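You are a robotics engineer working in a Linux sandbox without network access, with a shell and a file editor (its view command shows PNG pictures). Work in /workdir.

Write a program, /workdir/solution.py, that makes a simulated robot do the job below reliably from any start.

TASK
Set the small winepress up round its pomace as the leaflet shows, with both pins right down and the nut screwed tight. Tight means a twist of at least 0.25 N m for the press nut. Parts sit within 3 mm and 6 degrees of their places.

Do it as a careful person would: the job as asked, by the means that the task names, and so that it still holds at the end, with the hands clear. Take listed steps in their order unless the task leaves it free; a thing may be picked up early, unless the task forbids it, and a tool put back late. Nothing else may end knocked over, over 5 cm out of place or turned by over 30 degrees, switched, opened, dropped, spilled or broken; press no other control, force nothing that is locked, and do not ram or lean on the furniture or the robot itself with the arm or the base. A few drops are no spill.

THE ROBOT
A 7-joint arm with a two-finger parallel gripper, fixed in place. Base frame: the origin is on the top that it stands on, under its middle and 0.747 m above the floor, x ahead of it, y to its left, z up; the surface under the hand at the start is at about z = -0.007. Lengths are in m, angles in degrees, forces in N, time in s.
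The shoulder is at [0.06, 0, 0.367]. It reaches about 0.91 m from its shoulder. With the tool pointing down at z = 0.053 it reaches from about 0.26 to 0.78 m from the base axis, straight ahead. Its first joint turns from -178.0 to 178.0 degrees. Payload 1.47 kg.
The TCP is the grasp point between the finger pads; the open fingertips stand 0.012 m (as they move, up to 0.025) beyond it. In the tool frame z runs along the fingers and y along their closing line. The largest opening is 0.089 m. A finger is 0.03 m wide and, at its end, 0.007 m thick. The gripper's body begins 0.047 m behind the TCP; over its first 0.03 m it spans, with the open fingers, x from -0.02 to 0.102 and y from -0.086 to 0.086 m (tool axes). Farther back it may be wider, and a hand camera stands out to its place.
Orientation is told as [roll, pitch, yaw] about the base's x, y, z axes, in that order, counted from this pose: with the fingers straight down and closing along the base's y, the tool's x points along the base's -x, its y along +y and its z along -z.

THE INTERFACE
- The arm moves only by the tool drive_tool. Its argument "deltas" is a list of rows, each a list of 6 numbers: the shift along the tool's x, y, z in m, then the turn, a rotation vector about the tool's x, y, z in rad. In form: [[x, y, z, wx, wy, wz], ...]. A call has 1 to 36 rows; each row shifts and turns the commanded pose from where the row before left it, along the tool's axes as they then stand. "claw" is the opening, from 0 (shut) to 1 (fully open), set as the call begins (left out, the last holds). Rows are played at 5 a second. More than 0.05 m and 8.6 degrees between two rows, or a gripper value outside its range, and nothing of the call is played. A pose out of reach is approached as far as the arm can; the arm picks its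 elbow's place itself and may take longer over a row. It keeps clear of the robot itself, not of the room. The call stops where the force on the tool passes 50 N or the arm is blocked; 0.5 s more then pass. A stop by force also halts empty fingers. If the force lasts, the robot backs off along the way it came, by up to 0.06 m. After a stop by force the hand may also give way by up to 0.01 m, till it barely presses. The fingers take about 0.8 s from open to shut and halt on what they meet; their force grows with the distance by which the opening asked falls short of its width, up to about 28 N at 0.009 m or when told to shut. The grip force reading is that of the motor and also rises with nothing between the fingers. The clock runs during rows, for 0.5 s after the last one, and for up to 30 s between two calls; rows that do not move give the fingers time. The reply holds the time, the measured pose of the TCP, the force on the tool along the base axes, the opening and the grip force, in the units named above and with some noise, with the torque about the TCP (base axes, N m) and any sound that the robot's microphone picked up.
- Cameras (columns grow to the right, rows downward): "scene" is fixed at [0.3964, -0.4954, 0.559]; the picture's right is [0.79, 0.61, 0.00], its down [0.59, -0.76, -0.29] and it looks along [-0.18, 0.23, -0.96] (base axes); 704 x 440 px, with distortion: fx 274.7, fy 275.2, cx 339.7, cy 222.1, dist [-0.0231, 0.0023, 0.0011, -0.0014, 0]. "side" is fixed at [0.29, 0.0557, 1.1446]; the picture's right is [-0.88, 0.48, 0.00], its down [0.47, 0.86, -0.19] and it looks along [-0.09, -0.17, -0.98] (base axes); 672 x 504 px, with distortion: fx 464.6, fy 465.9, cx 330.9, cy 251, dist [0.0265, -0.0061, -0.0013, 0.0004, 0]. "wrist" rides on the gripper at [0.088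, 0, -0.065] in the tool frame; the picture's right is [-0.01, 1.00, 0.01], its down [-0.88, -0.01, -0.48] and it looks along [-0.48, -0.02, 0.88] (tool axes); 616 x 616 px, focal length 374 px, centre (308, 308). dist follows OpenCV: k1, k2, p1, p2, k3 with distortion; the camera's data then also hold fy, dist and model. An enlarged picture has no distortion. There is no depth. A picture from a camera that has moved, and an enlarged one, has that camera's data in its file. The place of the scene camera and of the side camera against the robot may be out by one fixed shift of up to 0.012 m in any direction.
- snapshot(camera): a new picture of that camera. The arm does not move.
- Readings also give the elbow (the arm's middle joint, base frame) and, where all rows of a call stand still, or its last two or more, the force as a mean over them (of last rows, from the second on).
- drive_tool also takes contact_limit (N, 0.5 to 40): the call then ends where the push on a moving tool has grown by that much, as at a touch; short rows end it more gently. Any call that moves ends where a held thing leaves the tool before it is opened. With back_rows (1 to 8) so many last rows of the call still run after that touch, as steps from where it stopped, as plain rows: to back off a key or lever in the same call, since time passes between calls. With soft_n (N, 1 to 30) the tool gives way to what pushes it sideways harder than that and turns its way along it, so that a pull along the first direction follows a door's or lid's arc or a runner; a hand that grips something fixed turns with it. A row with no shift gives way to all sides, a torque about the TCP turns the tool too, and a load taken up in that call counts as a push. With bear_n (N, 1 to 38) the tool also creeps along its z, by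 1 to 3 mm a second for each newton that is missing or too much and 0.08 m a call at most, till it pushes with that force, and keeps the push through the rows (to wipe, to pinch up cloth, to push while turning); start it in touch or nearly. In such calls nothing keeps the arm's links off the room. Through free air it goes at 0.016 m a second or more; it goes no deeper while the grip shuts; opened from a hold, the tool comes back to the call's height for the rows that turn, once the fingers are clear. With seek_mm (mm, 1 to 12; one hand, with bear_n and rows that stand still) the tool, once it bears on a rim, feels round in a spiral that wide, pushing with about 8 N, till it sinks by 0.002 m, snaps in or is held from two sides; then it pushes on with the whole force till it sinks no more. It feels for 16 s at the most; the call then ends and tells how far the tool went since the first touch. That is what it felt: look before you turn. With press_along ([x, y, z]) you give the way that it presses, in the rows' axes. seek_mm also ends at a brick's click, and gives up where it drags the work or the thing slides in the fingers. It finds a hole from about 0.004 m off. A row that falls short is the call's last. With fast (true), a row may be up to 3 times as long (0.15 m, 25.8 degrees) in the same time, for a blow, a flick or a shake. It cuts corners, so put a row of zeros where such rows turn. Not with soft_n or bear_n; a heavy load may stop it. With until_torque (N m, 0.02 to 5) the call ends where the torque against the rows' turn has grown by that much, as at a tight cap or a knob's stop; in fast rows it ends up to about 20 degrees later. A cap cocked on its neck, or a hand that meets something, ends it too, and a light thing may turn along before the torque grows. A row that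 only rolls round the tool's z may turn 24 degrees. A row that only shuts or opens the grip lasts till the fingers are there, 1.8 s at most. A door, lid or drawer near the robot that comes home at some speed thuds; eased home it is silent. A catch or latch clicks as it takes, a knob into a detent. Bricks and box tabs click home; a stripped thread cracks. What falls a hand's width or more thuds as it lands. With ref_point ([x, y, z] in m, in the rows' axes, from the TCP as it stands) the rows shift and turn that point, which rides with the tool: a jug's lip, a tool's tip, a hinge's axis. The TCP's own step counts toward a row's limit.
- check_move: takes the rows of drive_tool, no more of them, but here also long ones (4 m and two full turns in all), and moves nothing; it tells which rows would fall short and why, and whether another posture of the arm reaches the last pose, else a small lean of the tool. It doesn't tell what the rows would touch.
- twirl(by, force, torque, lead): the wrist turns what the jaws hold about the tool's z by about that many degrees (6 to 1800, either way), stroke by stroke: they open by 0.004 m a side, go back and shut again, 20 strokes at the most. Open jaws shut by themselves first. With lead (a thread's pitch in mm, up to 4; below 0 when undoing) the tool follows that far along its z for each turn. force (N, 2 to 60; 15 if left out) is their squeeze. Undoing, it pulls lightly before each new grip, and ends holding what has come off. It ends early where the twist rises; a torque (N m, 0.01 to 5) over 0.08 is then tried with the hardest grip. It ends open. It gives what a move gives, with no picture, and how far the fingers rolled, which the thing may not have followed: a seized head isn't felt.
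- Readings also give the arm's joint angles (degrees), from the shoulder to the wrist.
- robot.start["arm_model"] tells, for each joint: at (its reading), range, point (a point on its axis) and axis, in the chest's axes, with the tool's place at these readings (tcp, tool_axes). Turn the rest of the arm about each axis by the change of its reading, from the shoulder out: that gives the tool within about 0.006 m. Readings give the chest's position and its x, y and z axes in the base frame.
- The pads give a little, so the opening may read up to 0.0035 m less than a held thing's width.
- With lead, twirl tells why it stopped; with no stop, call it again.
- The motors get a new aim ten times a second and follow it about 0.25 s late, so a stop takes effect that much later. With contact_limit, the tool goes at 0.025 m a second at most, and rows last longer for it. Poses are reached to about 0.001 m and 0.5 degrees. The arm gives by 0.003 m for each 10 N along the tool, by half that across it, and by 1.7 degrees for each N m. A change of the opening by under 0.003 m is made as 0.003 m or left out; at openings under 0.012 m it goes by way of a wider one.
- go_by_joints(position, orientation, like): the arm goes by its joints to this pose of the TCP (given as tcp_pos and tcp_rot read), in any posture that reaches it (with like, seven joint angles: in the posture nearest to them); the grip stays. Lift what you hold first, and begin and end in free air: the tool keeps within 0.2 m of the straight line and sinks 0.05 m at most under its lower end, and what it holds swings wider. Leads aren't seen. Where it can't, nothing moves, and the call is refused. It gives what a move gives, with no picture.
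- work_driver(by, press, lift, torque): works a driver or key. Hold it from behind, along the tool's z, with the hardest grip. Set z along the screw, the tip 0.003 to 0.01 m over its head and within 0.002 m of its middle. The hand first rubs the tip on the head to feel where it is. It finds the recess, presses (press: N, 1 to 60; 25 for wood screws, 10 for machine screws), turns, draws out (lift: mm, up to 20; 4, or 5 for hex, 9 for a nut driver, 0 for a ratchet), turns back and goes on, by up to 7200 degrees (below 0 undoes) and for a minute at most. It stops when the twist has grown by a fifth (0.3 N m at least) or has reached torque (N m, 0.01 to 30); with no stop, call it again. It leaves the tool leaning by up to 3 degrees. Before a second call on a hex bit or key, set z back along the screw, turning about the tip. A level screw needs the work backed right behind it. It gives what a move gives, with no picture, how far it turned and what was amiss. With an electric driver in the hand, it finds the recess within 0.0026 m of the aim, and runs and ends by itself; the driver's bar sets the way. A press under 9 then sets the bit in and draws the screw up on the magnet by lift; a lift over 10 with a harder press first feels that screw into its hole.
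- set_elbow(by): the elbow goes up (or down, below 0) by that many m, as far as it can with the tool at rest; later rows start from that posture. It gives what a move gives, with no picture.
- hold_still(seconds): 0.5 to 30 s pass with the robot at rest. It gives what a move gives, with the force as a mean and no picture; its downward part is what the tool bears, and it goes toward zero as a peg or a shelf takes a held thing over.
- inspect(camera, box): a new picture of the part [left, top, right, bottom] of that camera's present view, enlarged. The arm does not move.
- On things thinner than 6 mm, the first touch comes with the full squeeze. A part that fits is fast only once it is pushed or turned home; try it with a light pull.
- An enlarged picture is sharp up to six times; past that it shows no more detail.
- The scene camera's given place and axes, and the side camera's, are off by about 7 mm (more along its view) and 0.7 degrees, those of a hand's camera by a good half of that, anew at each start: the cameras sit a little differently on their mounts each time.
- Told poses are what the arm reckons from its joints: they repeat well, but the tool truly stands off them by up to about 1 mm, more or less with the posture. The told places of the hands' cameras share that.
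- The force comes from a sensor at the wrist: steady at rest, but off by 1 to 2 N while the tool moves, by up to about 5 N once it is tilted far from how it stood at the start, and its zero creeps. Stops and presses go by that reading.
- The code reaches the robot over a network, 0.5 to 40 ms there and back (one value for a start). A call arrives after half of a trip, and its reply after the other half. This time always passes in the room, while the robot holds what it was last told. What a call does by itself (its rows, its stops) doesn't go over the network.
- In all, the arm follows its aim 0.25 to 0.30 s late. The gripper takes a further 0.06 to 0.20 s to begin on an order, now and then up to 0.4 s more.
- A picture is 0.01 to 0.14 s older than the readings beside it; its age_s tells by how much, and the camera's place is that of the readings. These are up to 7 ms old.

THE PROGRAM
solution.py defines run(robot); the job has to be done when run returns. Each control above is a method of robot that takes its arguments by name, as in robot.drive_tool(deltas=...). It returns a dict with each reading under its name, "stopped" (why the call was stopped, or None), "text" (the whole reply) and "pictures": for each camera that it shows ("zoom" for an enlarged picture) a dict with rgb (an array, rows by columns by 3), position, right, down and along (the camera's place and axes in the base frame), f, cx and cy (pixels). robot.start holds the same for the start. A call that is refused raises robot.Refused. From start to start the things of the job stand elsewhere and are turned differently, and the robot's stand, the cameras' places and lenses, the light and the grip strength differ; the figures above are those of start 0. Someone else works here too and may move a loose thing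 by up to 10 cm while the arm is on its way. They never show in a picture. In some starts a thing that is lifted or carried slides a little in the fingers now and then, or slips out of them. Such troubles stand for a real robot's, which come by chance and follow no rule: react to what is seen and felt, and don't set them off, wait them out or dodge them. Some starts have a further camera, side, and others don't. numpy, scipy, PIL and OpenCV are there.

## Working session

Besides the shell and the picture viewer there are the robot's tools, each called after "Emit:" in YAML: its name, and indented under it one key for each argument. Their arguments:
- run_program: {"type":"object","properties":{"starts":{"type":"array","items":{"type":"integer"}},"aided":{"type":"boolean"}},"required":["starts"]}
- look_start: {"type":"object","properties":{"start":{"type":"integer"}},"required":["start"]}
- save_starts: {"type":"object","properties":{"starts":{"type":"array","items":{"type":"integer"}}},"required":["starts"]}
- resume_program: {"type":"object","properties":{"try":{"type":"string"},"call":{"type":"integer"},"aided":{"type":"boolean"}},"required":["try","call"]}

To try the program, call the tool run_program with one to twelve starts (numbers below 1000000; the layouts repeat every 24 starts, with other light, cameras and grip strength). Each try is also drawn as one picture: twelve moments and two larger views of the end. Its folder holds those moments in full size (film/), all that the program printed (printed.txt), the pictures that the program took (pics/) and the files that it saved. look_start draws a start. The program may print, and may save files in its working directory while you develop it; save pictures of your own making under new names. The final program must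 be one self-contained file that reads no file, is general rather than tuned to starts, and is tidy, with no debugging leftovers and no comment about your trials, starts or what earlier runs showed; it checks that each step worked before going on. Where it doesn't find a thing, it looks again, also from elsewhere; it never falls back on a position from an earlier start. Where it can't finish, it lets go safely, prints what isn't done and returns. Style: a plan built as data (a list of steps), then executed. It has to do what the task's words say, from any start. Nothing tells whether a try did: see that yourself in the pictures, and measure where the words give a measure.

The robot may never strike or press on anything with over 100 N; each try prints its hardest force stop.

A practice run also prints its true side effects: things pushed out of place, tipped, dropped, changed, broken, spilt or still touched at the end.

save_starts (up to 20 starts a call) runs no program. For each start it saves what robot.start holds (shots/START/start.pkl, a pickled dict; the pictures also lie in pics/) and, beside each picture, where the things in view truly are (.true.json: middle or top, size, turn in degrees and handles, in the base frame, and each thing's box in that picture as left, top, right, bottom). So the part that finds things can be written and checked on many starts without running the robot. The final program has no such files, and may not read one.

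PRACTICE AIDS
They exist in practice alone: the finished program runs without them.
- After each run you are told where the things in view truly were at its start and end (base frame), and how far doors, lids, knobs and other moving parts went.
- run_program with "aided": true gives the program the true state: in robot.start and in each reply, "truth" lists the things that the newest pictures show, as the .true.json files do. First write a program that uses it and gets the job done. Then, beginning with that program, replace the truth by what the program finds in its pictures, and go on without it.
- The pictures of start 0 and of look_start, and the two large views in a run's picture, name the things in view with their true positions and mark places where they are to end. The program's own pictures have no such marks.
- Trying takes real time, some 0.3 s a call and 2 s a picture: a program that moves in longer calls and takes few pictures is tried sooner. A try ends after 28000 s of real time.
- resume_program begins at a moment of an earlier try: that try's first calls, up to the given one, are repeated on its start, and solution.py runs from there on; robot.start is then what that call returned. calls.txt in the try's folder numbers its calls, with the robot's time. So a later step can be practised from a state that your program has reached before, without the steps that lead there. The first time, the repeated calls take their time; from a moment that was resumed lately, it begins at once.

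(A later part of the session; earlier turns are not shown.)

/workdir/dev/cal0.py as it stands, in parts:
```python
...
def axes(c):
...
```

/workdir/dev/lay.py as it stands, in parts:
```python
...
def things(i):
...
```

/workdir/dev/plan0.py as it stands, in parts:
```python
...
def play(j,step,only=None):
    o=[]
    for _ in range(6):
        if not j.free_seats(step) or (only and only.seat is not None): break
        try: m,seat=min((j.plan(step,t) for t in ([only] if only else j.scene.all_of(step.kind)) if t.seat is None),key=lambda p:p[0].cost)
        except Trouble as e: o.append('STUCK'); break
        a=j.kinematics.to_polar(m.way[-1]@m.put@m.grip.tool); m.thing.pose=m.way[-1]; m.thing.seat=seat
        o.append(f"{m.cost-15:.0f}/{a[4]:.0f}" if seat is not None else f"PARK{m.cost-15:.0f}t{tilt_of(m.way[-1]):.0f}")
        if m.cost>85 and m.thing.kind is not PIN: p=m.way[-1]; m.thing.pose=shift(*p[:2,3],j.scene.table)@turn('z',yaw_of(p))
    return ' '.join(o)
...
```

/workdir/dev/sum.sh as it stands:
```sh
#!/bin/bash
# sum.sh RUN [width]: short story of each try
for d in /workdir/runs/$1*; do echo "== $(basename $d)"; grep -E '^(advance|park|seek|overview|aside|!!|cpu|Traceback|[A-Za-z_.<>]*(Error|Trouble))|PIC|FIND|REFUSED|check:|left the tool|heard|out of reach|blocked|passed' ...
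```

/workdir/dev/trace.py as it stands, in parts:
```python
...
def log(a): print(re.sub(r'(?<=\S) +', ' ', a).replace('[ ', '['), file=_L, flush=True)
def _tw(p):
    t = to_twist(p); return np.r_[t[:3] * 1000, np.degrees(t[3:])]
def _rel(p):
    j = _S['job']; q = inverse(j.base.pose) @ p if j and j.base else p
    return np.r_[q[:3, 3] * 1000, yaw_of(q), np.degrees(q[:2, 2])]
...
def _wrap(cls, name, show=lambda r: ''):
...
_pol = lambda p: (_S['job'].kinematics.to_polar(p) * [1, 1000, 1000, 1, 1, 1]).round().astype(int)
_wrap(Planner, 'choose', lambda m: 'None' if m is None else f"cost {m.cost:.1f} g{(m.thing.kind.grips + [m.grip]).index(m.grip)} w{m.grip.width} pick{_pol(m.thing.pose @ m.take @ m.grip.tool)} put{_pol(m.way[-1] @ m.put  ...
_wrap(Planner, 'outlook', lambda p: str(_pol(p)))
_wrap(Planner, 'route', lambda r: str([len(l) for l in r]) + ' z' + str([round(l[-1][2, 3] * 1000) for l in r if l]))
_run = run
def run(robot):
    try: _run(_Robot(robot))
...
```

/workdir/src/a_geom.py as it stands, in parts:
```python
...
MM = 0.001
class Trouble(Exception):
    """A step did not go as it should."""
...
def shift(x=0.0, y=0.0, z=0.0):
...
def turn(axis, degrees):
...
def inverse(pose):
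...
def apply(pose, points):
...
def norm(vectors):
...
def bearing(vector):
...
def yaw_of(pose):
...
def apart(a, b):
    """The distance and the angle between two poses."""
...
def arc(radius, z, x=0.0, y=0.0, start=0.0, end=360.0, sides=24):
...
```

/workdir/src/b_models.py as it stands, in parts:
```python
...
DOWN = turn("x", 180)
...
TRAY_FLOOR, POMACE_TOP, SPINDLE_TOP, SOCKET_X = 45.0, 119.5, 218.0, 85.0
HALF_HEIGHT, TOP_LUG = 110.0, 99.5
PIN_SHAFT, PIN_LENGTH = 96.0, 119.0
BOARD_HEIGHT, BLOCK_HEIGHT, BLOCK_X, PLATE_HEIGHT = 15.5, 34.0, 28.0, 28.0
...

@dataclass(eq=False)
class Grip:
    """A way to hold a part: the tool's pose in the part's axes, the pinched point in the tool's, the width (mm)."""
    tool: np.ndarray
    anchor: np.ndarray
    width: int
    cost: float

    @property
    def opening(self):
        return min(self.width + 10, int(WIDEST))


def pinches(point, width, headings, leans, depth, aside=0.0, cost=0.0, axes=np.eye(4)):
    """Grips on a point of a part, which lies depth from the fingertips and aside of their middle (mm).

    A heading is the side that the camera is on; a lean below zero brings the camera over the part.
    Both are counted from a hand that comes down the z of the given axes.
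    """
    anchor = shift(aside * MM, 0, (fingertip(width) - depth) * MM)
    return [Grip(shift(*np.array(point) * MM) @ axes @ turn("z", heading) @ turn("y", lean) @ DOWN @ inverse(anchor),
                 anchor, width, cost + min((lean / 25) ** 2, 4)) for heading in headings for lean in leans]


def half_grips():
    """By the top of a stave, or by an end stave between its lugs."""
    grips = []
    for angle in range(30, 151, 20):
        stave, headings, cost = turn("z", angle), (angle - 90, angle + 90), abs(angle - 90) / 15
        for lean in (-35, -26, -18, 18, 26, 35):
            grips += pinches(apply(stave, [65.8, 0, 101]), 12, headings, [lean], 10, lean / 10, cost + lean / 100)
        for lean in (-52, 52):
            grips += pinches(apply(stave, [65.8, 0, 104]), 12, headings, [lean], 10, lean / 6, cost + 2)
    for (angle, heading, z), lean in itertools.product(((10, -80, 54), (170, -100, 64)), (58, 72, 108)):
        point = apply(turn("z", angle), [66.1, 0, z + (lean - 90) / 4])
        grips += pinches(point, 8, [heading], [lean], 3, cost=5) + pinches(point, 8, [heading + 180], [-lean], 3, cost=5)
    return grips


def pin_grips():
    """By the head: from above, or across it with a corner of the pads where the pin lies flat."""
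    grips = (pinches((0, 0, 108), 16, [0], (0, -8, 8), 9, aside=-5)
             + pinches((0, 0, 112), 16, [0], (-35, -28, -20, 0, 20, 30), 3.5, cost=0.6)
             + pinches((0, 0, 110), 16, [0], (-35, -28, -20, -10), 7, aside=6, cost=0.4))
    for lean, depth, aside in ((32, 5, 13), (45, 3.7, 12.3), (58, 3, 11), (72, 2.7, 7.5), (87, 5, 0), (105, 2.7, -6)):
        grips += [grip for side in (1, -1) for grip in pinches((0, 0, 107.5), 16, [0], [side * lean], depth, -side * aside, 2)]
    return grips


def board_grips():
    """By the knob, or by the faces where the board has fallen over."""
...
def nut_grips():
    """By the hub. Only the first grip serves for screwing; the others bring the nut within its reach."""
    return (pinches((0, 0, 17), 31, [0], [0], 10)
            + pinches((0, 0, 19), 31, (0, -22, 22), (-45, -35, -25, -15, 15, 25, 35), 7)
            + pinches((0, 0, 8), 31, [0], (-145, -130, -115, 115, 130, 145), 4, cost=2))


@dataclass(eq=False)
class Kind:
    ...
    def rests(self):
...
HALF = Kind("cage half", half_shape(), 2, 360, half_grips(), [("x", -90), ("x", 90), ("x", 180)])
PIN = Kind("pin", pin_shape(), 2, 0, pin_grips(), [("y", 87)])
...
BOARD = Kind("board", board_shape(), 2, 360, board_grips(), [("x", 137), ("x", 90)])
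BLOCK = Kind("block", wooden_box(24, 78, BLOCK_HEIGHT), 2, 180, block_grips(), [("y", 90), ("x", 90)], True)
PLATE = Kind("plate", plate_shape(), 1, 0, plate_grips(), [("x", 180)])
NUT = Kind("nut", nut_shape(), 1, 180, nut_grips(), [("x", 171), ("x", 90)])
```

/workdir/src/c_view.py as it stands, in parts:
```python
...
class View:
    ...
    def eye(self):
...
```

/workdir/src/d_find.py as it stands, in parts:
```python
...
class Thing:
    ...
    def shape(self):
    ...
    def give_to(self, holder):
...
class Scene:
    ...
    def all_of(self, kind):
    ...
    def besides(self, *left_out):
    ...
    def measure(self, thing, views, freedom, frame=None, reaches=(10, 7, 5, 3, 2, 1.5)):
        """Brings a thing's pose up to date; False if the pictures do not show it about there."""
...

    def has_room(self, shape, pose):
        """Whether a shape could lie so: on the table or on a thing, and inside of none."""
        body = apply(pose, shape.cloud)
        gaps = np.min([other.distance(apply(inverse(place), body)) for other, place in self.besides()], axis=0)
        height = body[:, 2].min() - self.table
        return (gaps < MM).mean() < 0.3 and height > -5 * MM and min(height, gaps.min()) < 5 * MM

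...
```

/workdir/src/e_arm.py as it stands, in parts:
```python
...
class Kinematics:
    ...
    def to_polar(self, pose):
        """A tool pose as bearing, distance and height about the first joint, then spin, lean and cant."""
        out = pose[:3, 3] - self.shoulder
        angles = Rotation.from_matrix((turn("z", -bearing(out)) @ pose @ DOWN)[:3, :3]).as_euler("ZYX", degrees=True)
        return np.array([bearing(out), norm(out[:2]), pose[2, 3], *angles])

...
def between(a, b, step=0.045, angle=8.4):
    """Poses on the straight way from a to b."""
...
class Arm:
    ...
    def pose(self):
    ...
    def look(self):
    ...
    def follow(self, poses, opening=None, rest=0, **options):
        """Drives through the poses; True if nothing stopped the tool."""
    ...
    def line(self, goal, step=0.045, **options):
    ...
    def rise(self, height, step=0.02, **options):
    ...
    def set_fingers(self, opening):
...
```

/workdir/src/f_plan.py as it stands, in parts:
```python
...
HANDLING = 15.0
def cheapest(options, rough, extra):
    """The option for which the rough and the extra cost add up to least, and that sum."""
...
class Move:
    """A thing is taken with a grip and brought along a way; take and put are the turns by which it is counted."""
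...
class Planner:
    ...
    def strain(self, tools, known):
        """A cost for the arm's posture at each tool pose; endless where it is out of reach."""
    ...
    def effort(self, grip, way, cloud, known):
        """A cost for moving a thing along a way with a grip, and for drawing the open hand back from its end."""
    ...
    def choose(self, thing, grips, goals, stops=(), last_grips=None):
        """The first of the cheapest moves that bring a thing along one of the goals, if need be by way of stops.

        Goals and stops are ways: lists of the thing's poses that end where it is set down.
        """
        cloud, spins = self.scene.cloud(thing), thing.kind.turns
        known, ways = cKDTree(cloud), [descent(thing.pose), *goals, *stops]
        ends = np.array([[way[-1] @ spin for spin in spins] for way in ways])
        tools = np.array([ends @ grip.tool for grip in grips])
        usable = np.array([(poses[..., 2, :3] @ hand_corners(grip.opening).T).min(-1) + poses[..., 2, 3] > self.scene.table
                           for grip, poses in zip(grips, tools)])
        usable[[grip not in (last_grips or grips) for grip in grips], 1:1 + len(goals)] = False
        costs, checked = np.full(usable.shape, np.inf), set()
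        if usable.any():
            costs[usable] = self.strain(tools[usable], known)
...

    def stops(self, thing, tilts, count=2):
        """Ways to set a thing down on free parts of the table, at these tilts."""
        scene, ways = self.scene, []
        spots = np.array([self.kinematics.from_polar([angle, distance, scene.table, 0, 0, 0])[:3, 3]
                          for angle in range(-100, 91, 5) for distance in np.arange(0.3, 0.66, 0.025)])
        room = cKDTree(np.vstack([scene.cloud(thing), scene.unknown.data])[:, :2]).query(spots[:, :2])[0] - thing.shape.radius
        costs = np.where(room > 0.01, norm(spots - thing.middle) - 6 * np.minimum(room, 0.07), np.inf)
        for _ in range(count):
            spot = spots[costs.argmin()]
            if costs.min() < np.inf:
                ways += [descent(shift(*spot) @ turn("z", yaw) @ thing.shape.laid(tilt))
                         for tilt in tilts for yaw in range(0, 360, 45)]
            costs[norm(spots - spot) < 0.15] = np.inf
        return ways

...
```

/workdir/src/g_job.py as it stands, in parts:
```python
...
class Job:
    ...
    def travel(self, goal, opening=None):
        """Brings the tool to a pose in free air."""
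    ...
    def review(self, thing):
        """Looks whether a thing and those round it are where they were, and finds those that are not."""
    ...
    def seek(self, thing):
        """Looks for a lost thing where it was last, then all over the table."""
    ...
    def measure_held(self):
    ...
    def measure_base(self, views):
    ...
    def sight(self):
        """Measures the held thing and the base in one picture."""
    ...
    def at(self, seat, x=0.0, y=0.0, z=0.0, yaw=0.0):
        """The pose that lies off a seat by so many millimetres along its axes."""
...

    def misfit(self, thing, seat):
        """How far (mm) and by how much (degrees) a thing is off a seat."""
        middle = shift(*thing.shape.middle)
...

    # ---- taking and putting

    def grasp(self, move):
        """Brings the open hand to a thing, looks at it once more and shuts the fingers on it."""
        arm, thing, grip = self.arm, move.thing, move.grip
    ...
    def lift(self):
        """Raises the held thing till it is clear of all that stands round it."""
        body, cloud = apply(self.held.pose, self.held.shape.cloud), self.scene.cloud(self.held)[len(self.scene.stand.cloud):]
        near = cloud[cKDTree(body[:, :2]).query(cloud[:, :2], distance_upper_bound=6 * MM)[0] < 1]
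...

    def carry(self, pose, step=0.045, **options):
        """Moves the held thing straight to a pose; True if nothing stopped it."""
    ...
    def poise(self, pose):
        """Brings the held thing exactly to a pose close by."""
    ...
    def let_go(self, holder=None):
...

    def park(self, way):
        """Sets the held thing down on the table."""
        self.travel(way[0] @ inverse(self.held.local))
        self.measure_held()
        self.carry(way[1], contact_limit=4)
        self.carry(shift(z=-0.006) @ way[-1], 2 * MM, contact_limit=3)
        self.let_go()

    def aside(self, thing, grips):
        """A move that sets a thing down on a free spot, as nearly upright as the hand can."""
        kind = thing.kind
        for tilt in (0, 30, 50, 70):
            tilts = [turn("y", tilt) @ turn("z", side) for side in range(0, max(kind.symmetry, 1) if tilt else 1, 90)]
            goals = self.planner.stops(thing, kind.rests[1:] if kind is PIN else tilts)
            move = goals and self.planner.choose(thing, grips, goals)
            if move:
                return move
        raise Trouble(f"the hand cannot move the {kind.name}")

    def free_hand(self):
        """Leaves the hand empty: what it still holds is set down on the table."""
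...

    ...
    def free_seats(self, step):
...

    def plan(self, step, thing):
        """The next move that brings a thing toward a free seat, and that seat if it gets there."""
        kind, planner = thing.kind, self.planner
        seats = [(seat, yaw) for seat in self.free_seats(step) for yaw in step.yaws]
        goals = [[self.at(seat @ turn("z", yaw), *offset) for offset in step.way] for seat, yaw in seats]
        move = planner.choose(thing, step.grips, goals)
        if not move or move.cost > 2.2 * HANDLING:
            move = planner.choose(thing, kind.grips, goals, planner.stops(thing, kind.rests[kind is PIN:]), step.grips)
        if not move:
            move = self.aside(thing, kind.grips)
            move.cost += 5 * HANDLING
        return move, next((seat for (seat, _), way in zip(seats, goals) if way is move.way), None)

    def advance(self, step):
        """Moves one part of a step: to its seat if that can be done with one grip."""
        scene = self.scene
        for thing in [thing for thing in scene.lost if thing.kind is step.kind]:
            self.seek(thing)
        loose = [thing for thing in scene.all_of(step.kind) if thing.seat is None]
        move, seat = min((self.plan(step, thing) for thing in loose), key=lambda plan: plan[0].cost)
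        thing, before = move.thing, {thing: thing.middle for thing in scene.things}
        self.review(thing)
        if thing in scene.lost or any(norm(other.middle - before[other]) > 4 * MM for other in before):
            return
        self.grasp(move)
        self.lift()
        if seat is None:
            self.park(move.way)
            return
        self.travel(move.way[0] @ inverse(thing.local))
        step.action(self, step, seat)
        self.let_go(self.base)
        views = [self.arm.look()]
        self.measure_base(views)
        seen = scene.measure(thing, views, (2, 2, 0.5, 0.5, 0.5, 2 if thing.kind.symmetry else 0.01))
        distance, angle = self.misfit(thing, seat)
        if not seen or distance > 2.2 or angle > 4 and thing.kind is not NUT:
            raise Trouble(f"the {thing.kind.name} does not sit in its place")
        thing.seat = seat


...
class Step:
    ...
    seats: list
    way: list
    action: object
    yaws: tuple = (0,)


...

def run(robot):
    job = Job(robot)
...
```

```bash
cd /workdir && python3 - <<'EOF'
s=open('src/b_models.py').read()
s=s.replace('''    width: int
    cost: float
''','''    width: int
    cost: float
    lifts: bool = True
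''')
s=s.replace("cost=0.0, axes=np.eye(4)):","cost=0.0, axes=np.eye(4), lifts=True):").replace("cost + min((lean / 25) ** 2, 4)) for","cost + min((lean / 25) ** 2, 4), lifts) for")
s=s.replace('''-side * aside, 2)]
    return grips
''','''-side * aside, 2)]
    for z, heading in itertools.product((15, 50), (0, 180)):
        grips += pinches((0, 0, z), 6, [heading], [0], 1.2, cost=4, axes=turn("y", 93), lifts=False)
    return grips + pinches((0, 0, 8), 6, [0], (-135, 135), 1.2, cost=5, lifts=False)
''').replace('''"""By the head: from above, or across it with a corner of the pads where the pin lies flat."""''','''"""By the head, from above or, where the pin lies flat, with a corner of the pads; the shaft serves for pulling."""''')
s=s.replace('''    return grips + pinches((0, 0, 8), 6, [0], (-135, 135), 1.2, cost=5, lifts=False)
''','''    return grips + [grip for side in (1, -1) for grip in pinches((0, 0, 10), 6, [0], [side * 130], 0.8, side * 15, 5, lifts=False)]
''')
s=s.replace('''(-145, -130, -115, 115, 130, 145), 4, cost=2))''','''(-145, -130, -115, 115, 130, 145), 4, cost=2)
            + pinches((54, 0, 21), 19, range(-60, 61, 15), (0, 30, 45, 58), 4, 5, cost=4, lifts=False)
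            + pinches((54, 0, 21), 19, range(120, 241, 15), (0, -30, -45, -58), 4, -5, cost=4, lifts=False))''')
s=s.replace('''"""By the hub. Only the first grip serves for screwing; the others bring the nut within its reach."""''','''"""By the hub, or by a ball for pulling. Only the first grip serves for screwing."""''')
open('src/b_models.py','w').write(s)

s=open('src/e_arm.py').read()
s=s.replace('''        angles = Rotation.from_matrix((turn("z", -bearing(out)) @ pose @ DOWN)[:3, :3]).as_euler("ZYX", degrees=True)
        return np.array([bearing(out), norm(out[:2]), pose[2, 3], *angles])''','''        axes = turn("z", -bearing(out)) @ pose @ DOWN
        lean, cant = bearing([norm(axes[:2, 0]), -axes[2, 0]]), bearing([axes[2, 2], axes[2, 1]])
        return np.array([bearing(out), norm(out[:2]), pose[2, 3], yaw_of(axes), lean, cant])''')
open('src/e_arm.py','w').write(s)

s=open('src/f_plan.py').read()
s=s.replace('''    way: list
    cost: float
''','''    way: list
    cost: float
    lifts: bool = True
''')
s=s.replace('''        cloud, spins = self.scene.cloud(thing), thing.kind.turns
''','''        cloud, spins, grips = self.scene.cloud(thing), thing.kind.turns, [grip for grip in grips if grip.lifts]
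''')
s=s.replace('''    def stops(self''','''    def slide(self, thing, grips, goals):
        """The cheapest move that slides a thing straight to one of the goals, each a pose and its cost."""
        cloud, spins = self.scene.cloud(thing), thing.kind.turns
        known = cKDTree(cloud)
        holds = list(itertools.product(grips, range(len(spins))))
        strains = dict(zip(holds, self.strain([thing.pose @ spins[spin] @ grip.tool for grip, spin in holds], known)))

        @lru_cache(maxsize=None)
        def taking(grip, spin):
            return self.effort(grip, [thing.pose @ spins[spin]], cloud, known)

        def extra(option):
            (grip, spin), (goal, _) = option
            way = [pose @ spins[spin] for pose in between(thing.pose, goal, 0.02)]
            return taking(grip, spin) + (self.effort(grip, way, cloud, known) if taking(grip, spin) < np.inf else 0)

        best, cost = cheapest(itertools.product(holds, goals), lambda option: option[0][0].cost + strains[option[0]] + option[1][1], extra)
        if best is None:
            return None
        (grip, spin), (goal, _) = best
        return Move(thing, grip, spins[spin], spins[spin], [goal], cost, lifts=False)

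    def lanes(self, thing):
        """Poses to which a thing can slide, each with a cost for how cramped or far it lies there."""
        scene, body, goals = self.scene, apply(thing.pose, thing.shape.cloud), []
        round_it = cKDTree(np.vstack([scene.cloud(thing), scene.unknown.data]))
        least = min(round_it.query(body)[0].min() - MM, 0.008)
        for angle, length in itertools.product(range(0, 360, 20), (0.04, 0.07, 0.11)):
            way = apply(turn("z", angle), [length, 0, 0])
            gaps = [round_it.query(body + share * way)[0].min() for share in np.linspace(0.1, 1, 8)]
            if min(gaps) > least and gaps[-1] > 0.008:
                distance = norm((thing.middle + way - self.kinematics.shoulder)[:2])
                goals.append((shift(*way) @ thing.pose, 100 * max(abs(distance - 0.48) - 0.16, 0) - 100 * min(gaps[-1], 0.06)))
        return goals

    def stops(self''')
open('src/f_plan.py','w').write(s)

s=open('src/d_find.py').read()
s=s.replace('''    def has_room(self''','''    def gaps(self, points, *left_out):
        """How far each point lies outside the known things."""
        return np.min([shape.distance(apply(inverse(pose), points)) for shape, pose in self.besides(*left_out)], axis=0)

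    def roofed(self, thing):
        """Whether something keeps a thing from being lifted."""
        body = apply(thing.pose, thing.shape.cloud)
        if self.stand.distance(body * [1, 1, 0] + [0, 0, 0.09]).min() < 0.008:
            return True
        return any((self.gaps(body + [0, 0, rise], thing) < -2 * MM).sum() > 3 for rise in np.arange(0.006, 0.06, 0.004))

    def has_room(self''')
s=s.replace('''        gaps = np.min([other.distance(apply(inverse(place), body)) for other, place in self.besides()], axis=0)
        height = body[:, 2].min() - self.table''','''        gaps, height = self.gaps(body), body[:, 2].min() - self.table''')
open('src/d_find.py','w').write(s)

s=open('src/g_job.py').read()
s=s.replace("self.scene.cloud(self.held)[len(self.scene.stand.cloud):]","self.scene.cloud(self.held)")
old=s[s.index("    def misfit(self"):s.index("    # ---- taking and putting")]
s=s.replace(old,'''    def turned_to(self, thing, seat):
        """The seat, turned as the thing allows so that it comes nearest to how the thing lies."""
        if thing.kind.symmetry and thing.kind is not NUT:
            return min((seat @ spin for spin in thing.kind.turns), key=lambda turned: apart(thing.pose, self.at(turned))[1])
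        return seat @ turn("z", yaw_of(inverse(self.at(seat)) @ thing.pose))

    def misfit(self, thing, seat):
        """How far (mm) any point of a thing is off its place in a seat, sideways and in height."""
        cloud = thing.shape.cloud
        misses = (apply(thing.pose, cloud) - apply(self.at(self.turned_to(thing, seat)), cloud)) / MM
        return norm(misses[:, :2]).max(), np.abs(misses[:, 2]).max()

''')
old=s[s.index("    def park(self"):s.index("    def free_hand(self")]
s=s.replace(old,'''    def park(self, way):
        """Sets the held thing down on the table."""
        self.travel(way[0] @ inverse(self.held.local))
        self.measure_held()
        self.carry(way[1], contact_limit=4)
        self.carry(shift(z=-0.006) @ way[-1], 2 * MM, contact_limit=3)
        self.let_go()

    def aside(self, thing, grips):
        """A move that sets a thing down on a free spot, as nearly upright as the hand can."""
        kind = thing.kind
        for tilt in (0, 30, 50, 70):
            tilts = [turn("y", tilt) @ turn("z", side) for side in range(0, max(kind.symmetry, 1) if tilt else 1, 90)]
            goals = self.planner.stops(thing, kind.rests[1:] if kind is PIN else tilts)
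            move = goals and self.planner.choose(thing, grips, goals)
            if move:
                return move
        return None

''')
old=s[s.index("    def plan(self"):s.index("@dataclass(eq=False)\nclass Step")]
s=s.replace(old,'''    def plan(self, step, thing):
        """The next move that brings a thing toward a free seat, and that seat if it gets there."""
        kind, planner, move = thing.kind, self.planner, None
        for seat in self.free_seats(step):
            aside, above = self.misfit(thing, seat)
            if aside < 12 and above < step.way[step.entry][2] + 5:
                move = planner.slide(thing, step.grips, [(self.at(self.turned_to(thing, seat)), 0.0)])
                if move:
                    return move, seat
        seats = [(seat, yaw) for seat in self.free_seats(step) for yaw in step.yaws]
        goals = [[self.at(seat @ turn("z", yaw), *offset) for offset in step.way] for seat, yaw in seats]
        if not self.scene.roofed(thing):
            move = planner.choose(thing, step.grips, goals)
            if not move or move.cost > 2.2 * HANDLING:
                move = planner.choose(thing, kind.grips, goals, planner.stops(thing, kind.rests[kind is PIN:]), step.grips)
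            if move:
                return move, next((seat for (seat, _), way in zip(seats, goals) if way is move.way), None)
            move = self.aside(thing, kind.grips)
        move = move or planner.slide(thing, kind.grips, planner.lanes(thing))
        if not move:
            raise Trouble(f"the hand cannot get at the {kind.name}")
        move.cost = 9 * HANDLING
        return move, None

    def bring(self, step, seat):
        """Brings the held thing along the step's way to where it enters its seat; backs out where it is stopped."""
        for _ in range(3):
            for count, offset in enumerate(step.way[:step.entry + 1]):
                free = self.carry(self.at(seat, *offset), 4 * MM, contact_limit=3)
                self.sight()
                if not free and norm(self.offset(seat) - offset[:3]) > 2:
                    break
                self.poise(self.at(seat, *offset))
            else:
                return
            for offset in step.way[:count][::-1]:
                self.carry(self.at(seat, *offset), contact_limit=8)
        raise Trouble(f"something is in the way of the {step.kind.name}")

    def advance(self, step):
        """Moves one part of a step: to its seat if that can be done with one grip."""
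        scene = self.scene
        for thing in [thing for thing in scene.lost if thing.kind is step.kind]:
            self.seek(thing)
        loose = [thing for thing in scene.all_of(step.kind) if thing.seat is None]
        move, seat = min((self.plan(step, thing) for thing in loose), key=lambda plan: plan[0].cost)
        thing, before = move.thing, {thing: thing.middle for thing in scene.things}
        self.review(thing)
        if thing in scene.lost or any(norm(other.middle - before[other]) > 4 * MM for other in before):
            return
        self.grasp(move)
        if move.lifts:
            self.lift()
        if seat is None and move.lifts:
            self.park(move.way)
        elif seat is None:
            self.carry(shift(z=MM) @ move.way[-1], contact_limit=6)
            self.let_go()
        else:
            if move.lifts:
                self.travel(move.way[0] @ inverse(thing.local))
                self.bring(step, self.turned_to(thing, seat))
            step.action(self, self.turned_to(thing, seat))
            self.let_go(self.base)
            self.verify(thing, seat, step.slack if move.lifts else 3.0)

    def verify(self, thing, seat, slack):
        views = [self.arm.look()]
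        self.measure_base(views)
        seen = self.scene.measure(thing, views, (2, 2, 0.5, 0.5, 0.5, 2 if thing.kind.symmetry else 0.01))
        aside, above = self.misfit(thing, seat)
        if not seen or aside > slack or above > 3.5:
            raise Trouble(f"the {thing.kind.name} does not sit in its place")
        thing.seat = seat


FEELERS = np.vstack([[[0, 0]], arc(0.9, 0, sides=6)[:-1, :2], arc(1.8, 0, sides=12)[:-1, :2]])


def set_in(job, seat):
    """Lowers the held part till it sits; where it meets a rim, it feels round for the way on."""
    height, tries = max(job.offset(seat)[2] - 1.2, 0), 0
    while tries < len(FEELERS):
        job.poise(job.at(seat, *FEELERS[tries], height + 1.2))
        job.carry(job.at(seat, *FEELERS[tries], -4), 1.5 * MM, contact_limit=3)
        sunk = height - job.offset(seat)[2]
        height -= sunk
        if height < 2.5:
            return
        job.sight()
        tries = 0 if sunk > 4 and tries else tries + 1
    raise Trouble(f"the {job.held.kind.name} does not go right down")


def screw_on(job, seat):
    arm = job.arm
    job.carry(job.at(seat, z=5), 1.5 * MM, contact_limit=3)
    job.sight()
    for stroke in range(16):
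        free = arm.follow([arm.aim @ turn("z", 20 * k) for k in range(1, 10)], bear_n=4, until_torque=0.4)
        if not free:
            break
        job.sight()
        here = arm.aim
        arm.set_fingers(job.grip.opening)
        job.held.give_to(job.base)
        arm.rise(0.032)
        arm.follow([arm.aim @ turn("z", -20 * k) for k in range(1, 10)])
        arm.line(here @ turn("z", -180), contact_limit=5)
        arm.set_fingers(0)
        job.held.pose = job.held.pose @ turn("z", 180)
        job.held.give_to(arm)


''')
old=s[s.index("@dataclass(eq=False)\nclass Step"):s.index("def run(")]
s=s.replace(old,'''@dataclass(eq=False)
class Step:
    """A step of the leaflet.

    seats are the places of its parts in the base's axes. A part comes to a seat by a way of offsets (mm, degrees)
    in the seat's axes, turned by one of the yaws; from the entry-th offset on, the action puts it in.
    It has to end within slack (mm) of the seat.
    """
    name: str
    kind: Kind
    grips: list
    seats: list
    way: list
    entry: int
    action: object = set_in
    slack: float = 2.4
    yaws: tuple = (0,)


def seats(count, x, z):
    return [turn("z", 180 * side) @ shift(x * MM, 0, z * MM) for side in range(count)]


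BOARD_TOP = POMACE_TOP + BOARD_HEIGHT
BLOCK_TOP = BOARD_TOP + BLOCK_HEIGHT

PLAN = [
    Step("cage halves", HALF, HALF.grips, seats(2, 0, TRAY_FLOOR),
         [(0, 22, 45), (0, 22, 1.2), (0, 0, 1.2), (0, 0, 0)], 2, slack=1.7),
    Step("pins", PIN, PIN.grips, seats(2, SOCKET_X, TRAY_FLOOR + TOP_LUG - PIN_SHAFT),
         [(0, 0, 125), (0, 0, 100), (0, 0, 40), (0, 0, 0)], 1),
    Step("boards", BOARD, BOARD.grips, seats(2, 0, POMACE_TOP), [(0, 15, 65), (0, 1, 45), (0, 0.5, 5), (0, 0, 0)], 2),
    Step("blocks", BLOCK, BLOCK.grips, seats(2, BLOCK_X, BOARD_TOP), [(10, 0, 55), (0, 0, 35), (0, 0, 5), (0, 0, 0)], 2),
    Step("plate", PLATE, PLATE.grips, seats(1, 0, BLOCK_TOP), [(0, 0, 75), (0, 0, 54), (0, 0, 0)], 1),
    Step("nut", NUT, NUT.grips[:1], seats(1, 0, BLOCK_TOP + PLATE_HEIGHT),
         [(0, 0, 47), (0, 0, 25)] + [(0, 0, 0, -yaw) for yaw in range(0, 181, 20)], 1, screw_on,
         yaws=tuple(range(0, 180, 15))),
]


''')
open('src/g_job.py','w').write(s)
s=open('dev/trace.py').read()
s=s.replace("_wrap(Planner, 'choose', lambda m:","for _n in ('choose', 'slide'): _wrap(Planner, _n, lambda m:")
s=s.replace("_run = run\n","""_mf = Job.verify
def _verify(s, thing, seat, *a):
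    try: _mf(s, thing, seat, *a)
    finally: log(f"VERIFY {thing.kind.name} {np.array(s.misfit(thing, seat))} t={s.arm.reading['t']:.0f}")
Job.verify = _verify
_run = run
""")
open('dev/trace.py','w').write(s)
EOF
sed -i 's/(advance|park/(VERIFY|park/' dev/sum.sh; sed -i 's/m.cost>85 and m.thing.kind is not PIN/m.cost>130 and m.lifts and m.thing.kind is not PIN/' dev/plan0.py; export OMP_NUM_THREADS=1; python3 dev/grips.py; python3 dev/plan0.py 1 4 22 17; dev/build.sh dev/trace.py
```

```text
cage half 124 90 []
pin 31 10 []
board 504 90 []
block 45 32 []
plate 10 10 []
nut 100 48 [(28, 0, -3.4), (29, 30, -3.4), (30, 45, -1.5), (31, 58, -1.5), (32, 0, -2.9), (33, 30, -0.5), (34, 45, 0.6), (35, 58, 0.9), (36, 0, -1.6), (52, 0, -2.4), (56, 0, -2.9), (57, 30, -0.9), (58, 45, 0.9), (60, 0, -3.0), (61, 30, -3.0), (62, 45, -2.2), (63, 58, -1.5), (64, 0, -3.4), (65, 30, -3.4), (66, 45, -1.5), (67, 58, -1.5), (68, 0, -2.9), (69, 30, -0.5), (70, 45, 0.6), (71, 58, 0.9), (72, 0, -1.6), (88, 0, -2.4), (92, 0, -2.9), (93, 30, -0.9), (94, 45, 0.9), (96, 0, -3.0), (97, 30, -3.0), (98, 45, -2.2), (99, 58, -1.5)]
 1 3/-26 8/-35 | PARK120t0 0/-0 PARK120t0 2/-8 | 7/30 PARK120t0 1/0 | 1/15 2/8 | 0/8 | 0/-0 14
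 4 3/-26 6/-26 | PARK120t0 0/0 PARK120t0 1/20 | 4/10 PARK120t0 3/0 | 1/15 3/-25 | 0/8 | PARK120t0 0/-0 18
22 3/26 4/26 | PARK120t0 0/0 PARK120t0 0/-0 | 0/-10 PARK120t0 0/10 | 1/-15 1/15 | 0/-0 | PARK120t0 PARK15t0 0/-0 15
17 3/-26 3/-26 | PARK120t0 0/-0 PARK120t0 0/0 | 0/-10 PARK17t0 0/-10 | 1/15 5/15 | 0/-0 | 0/0 30
```

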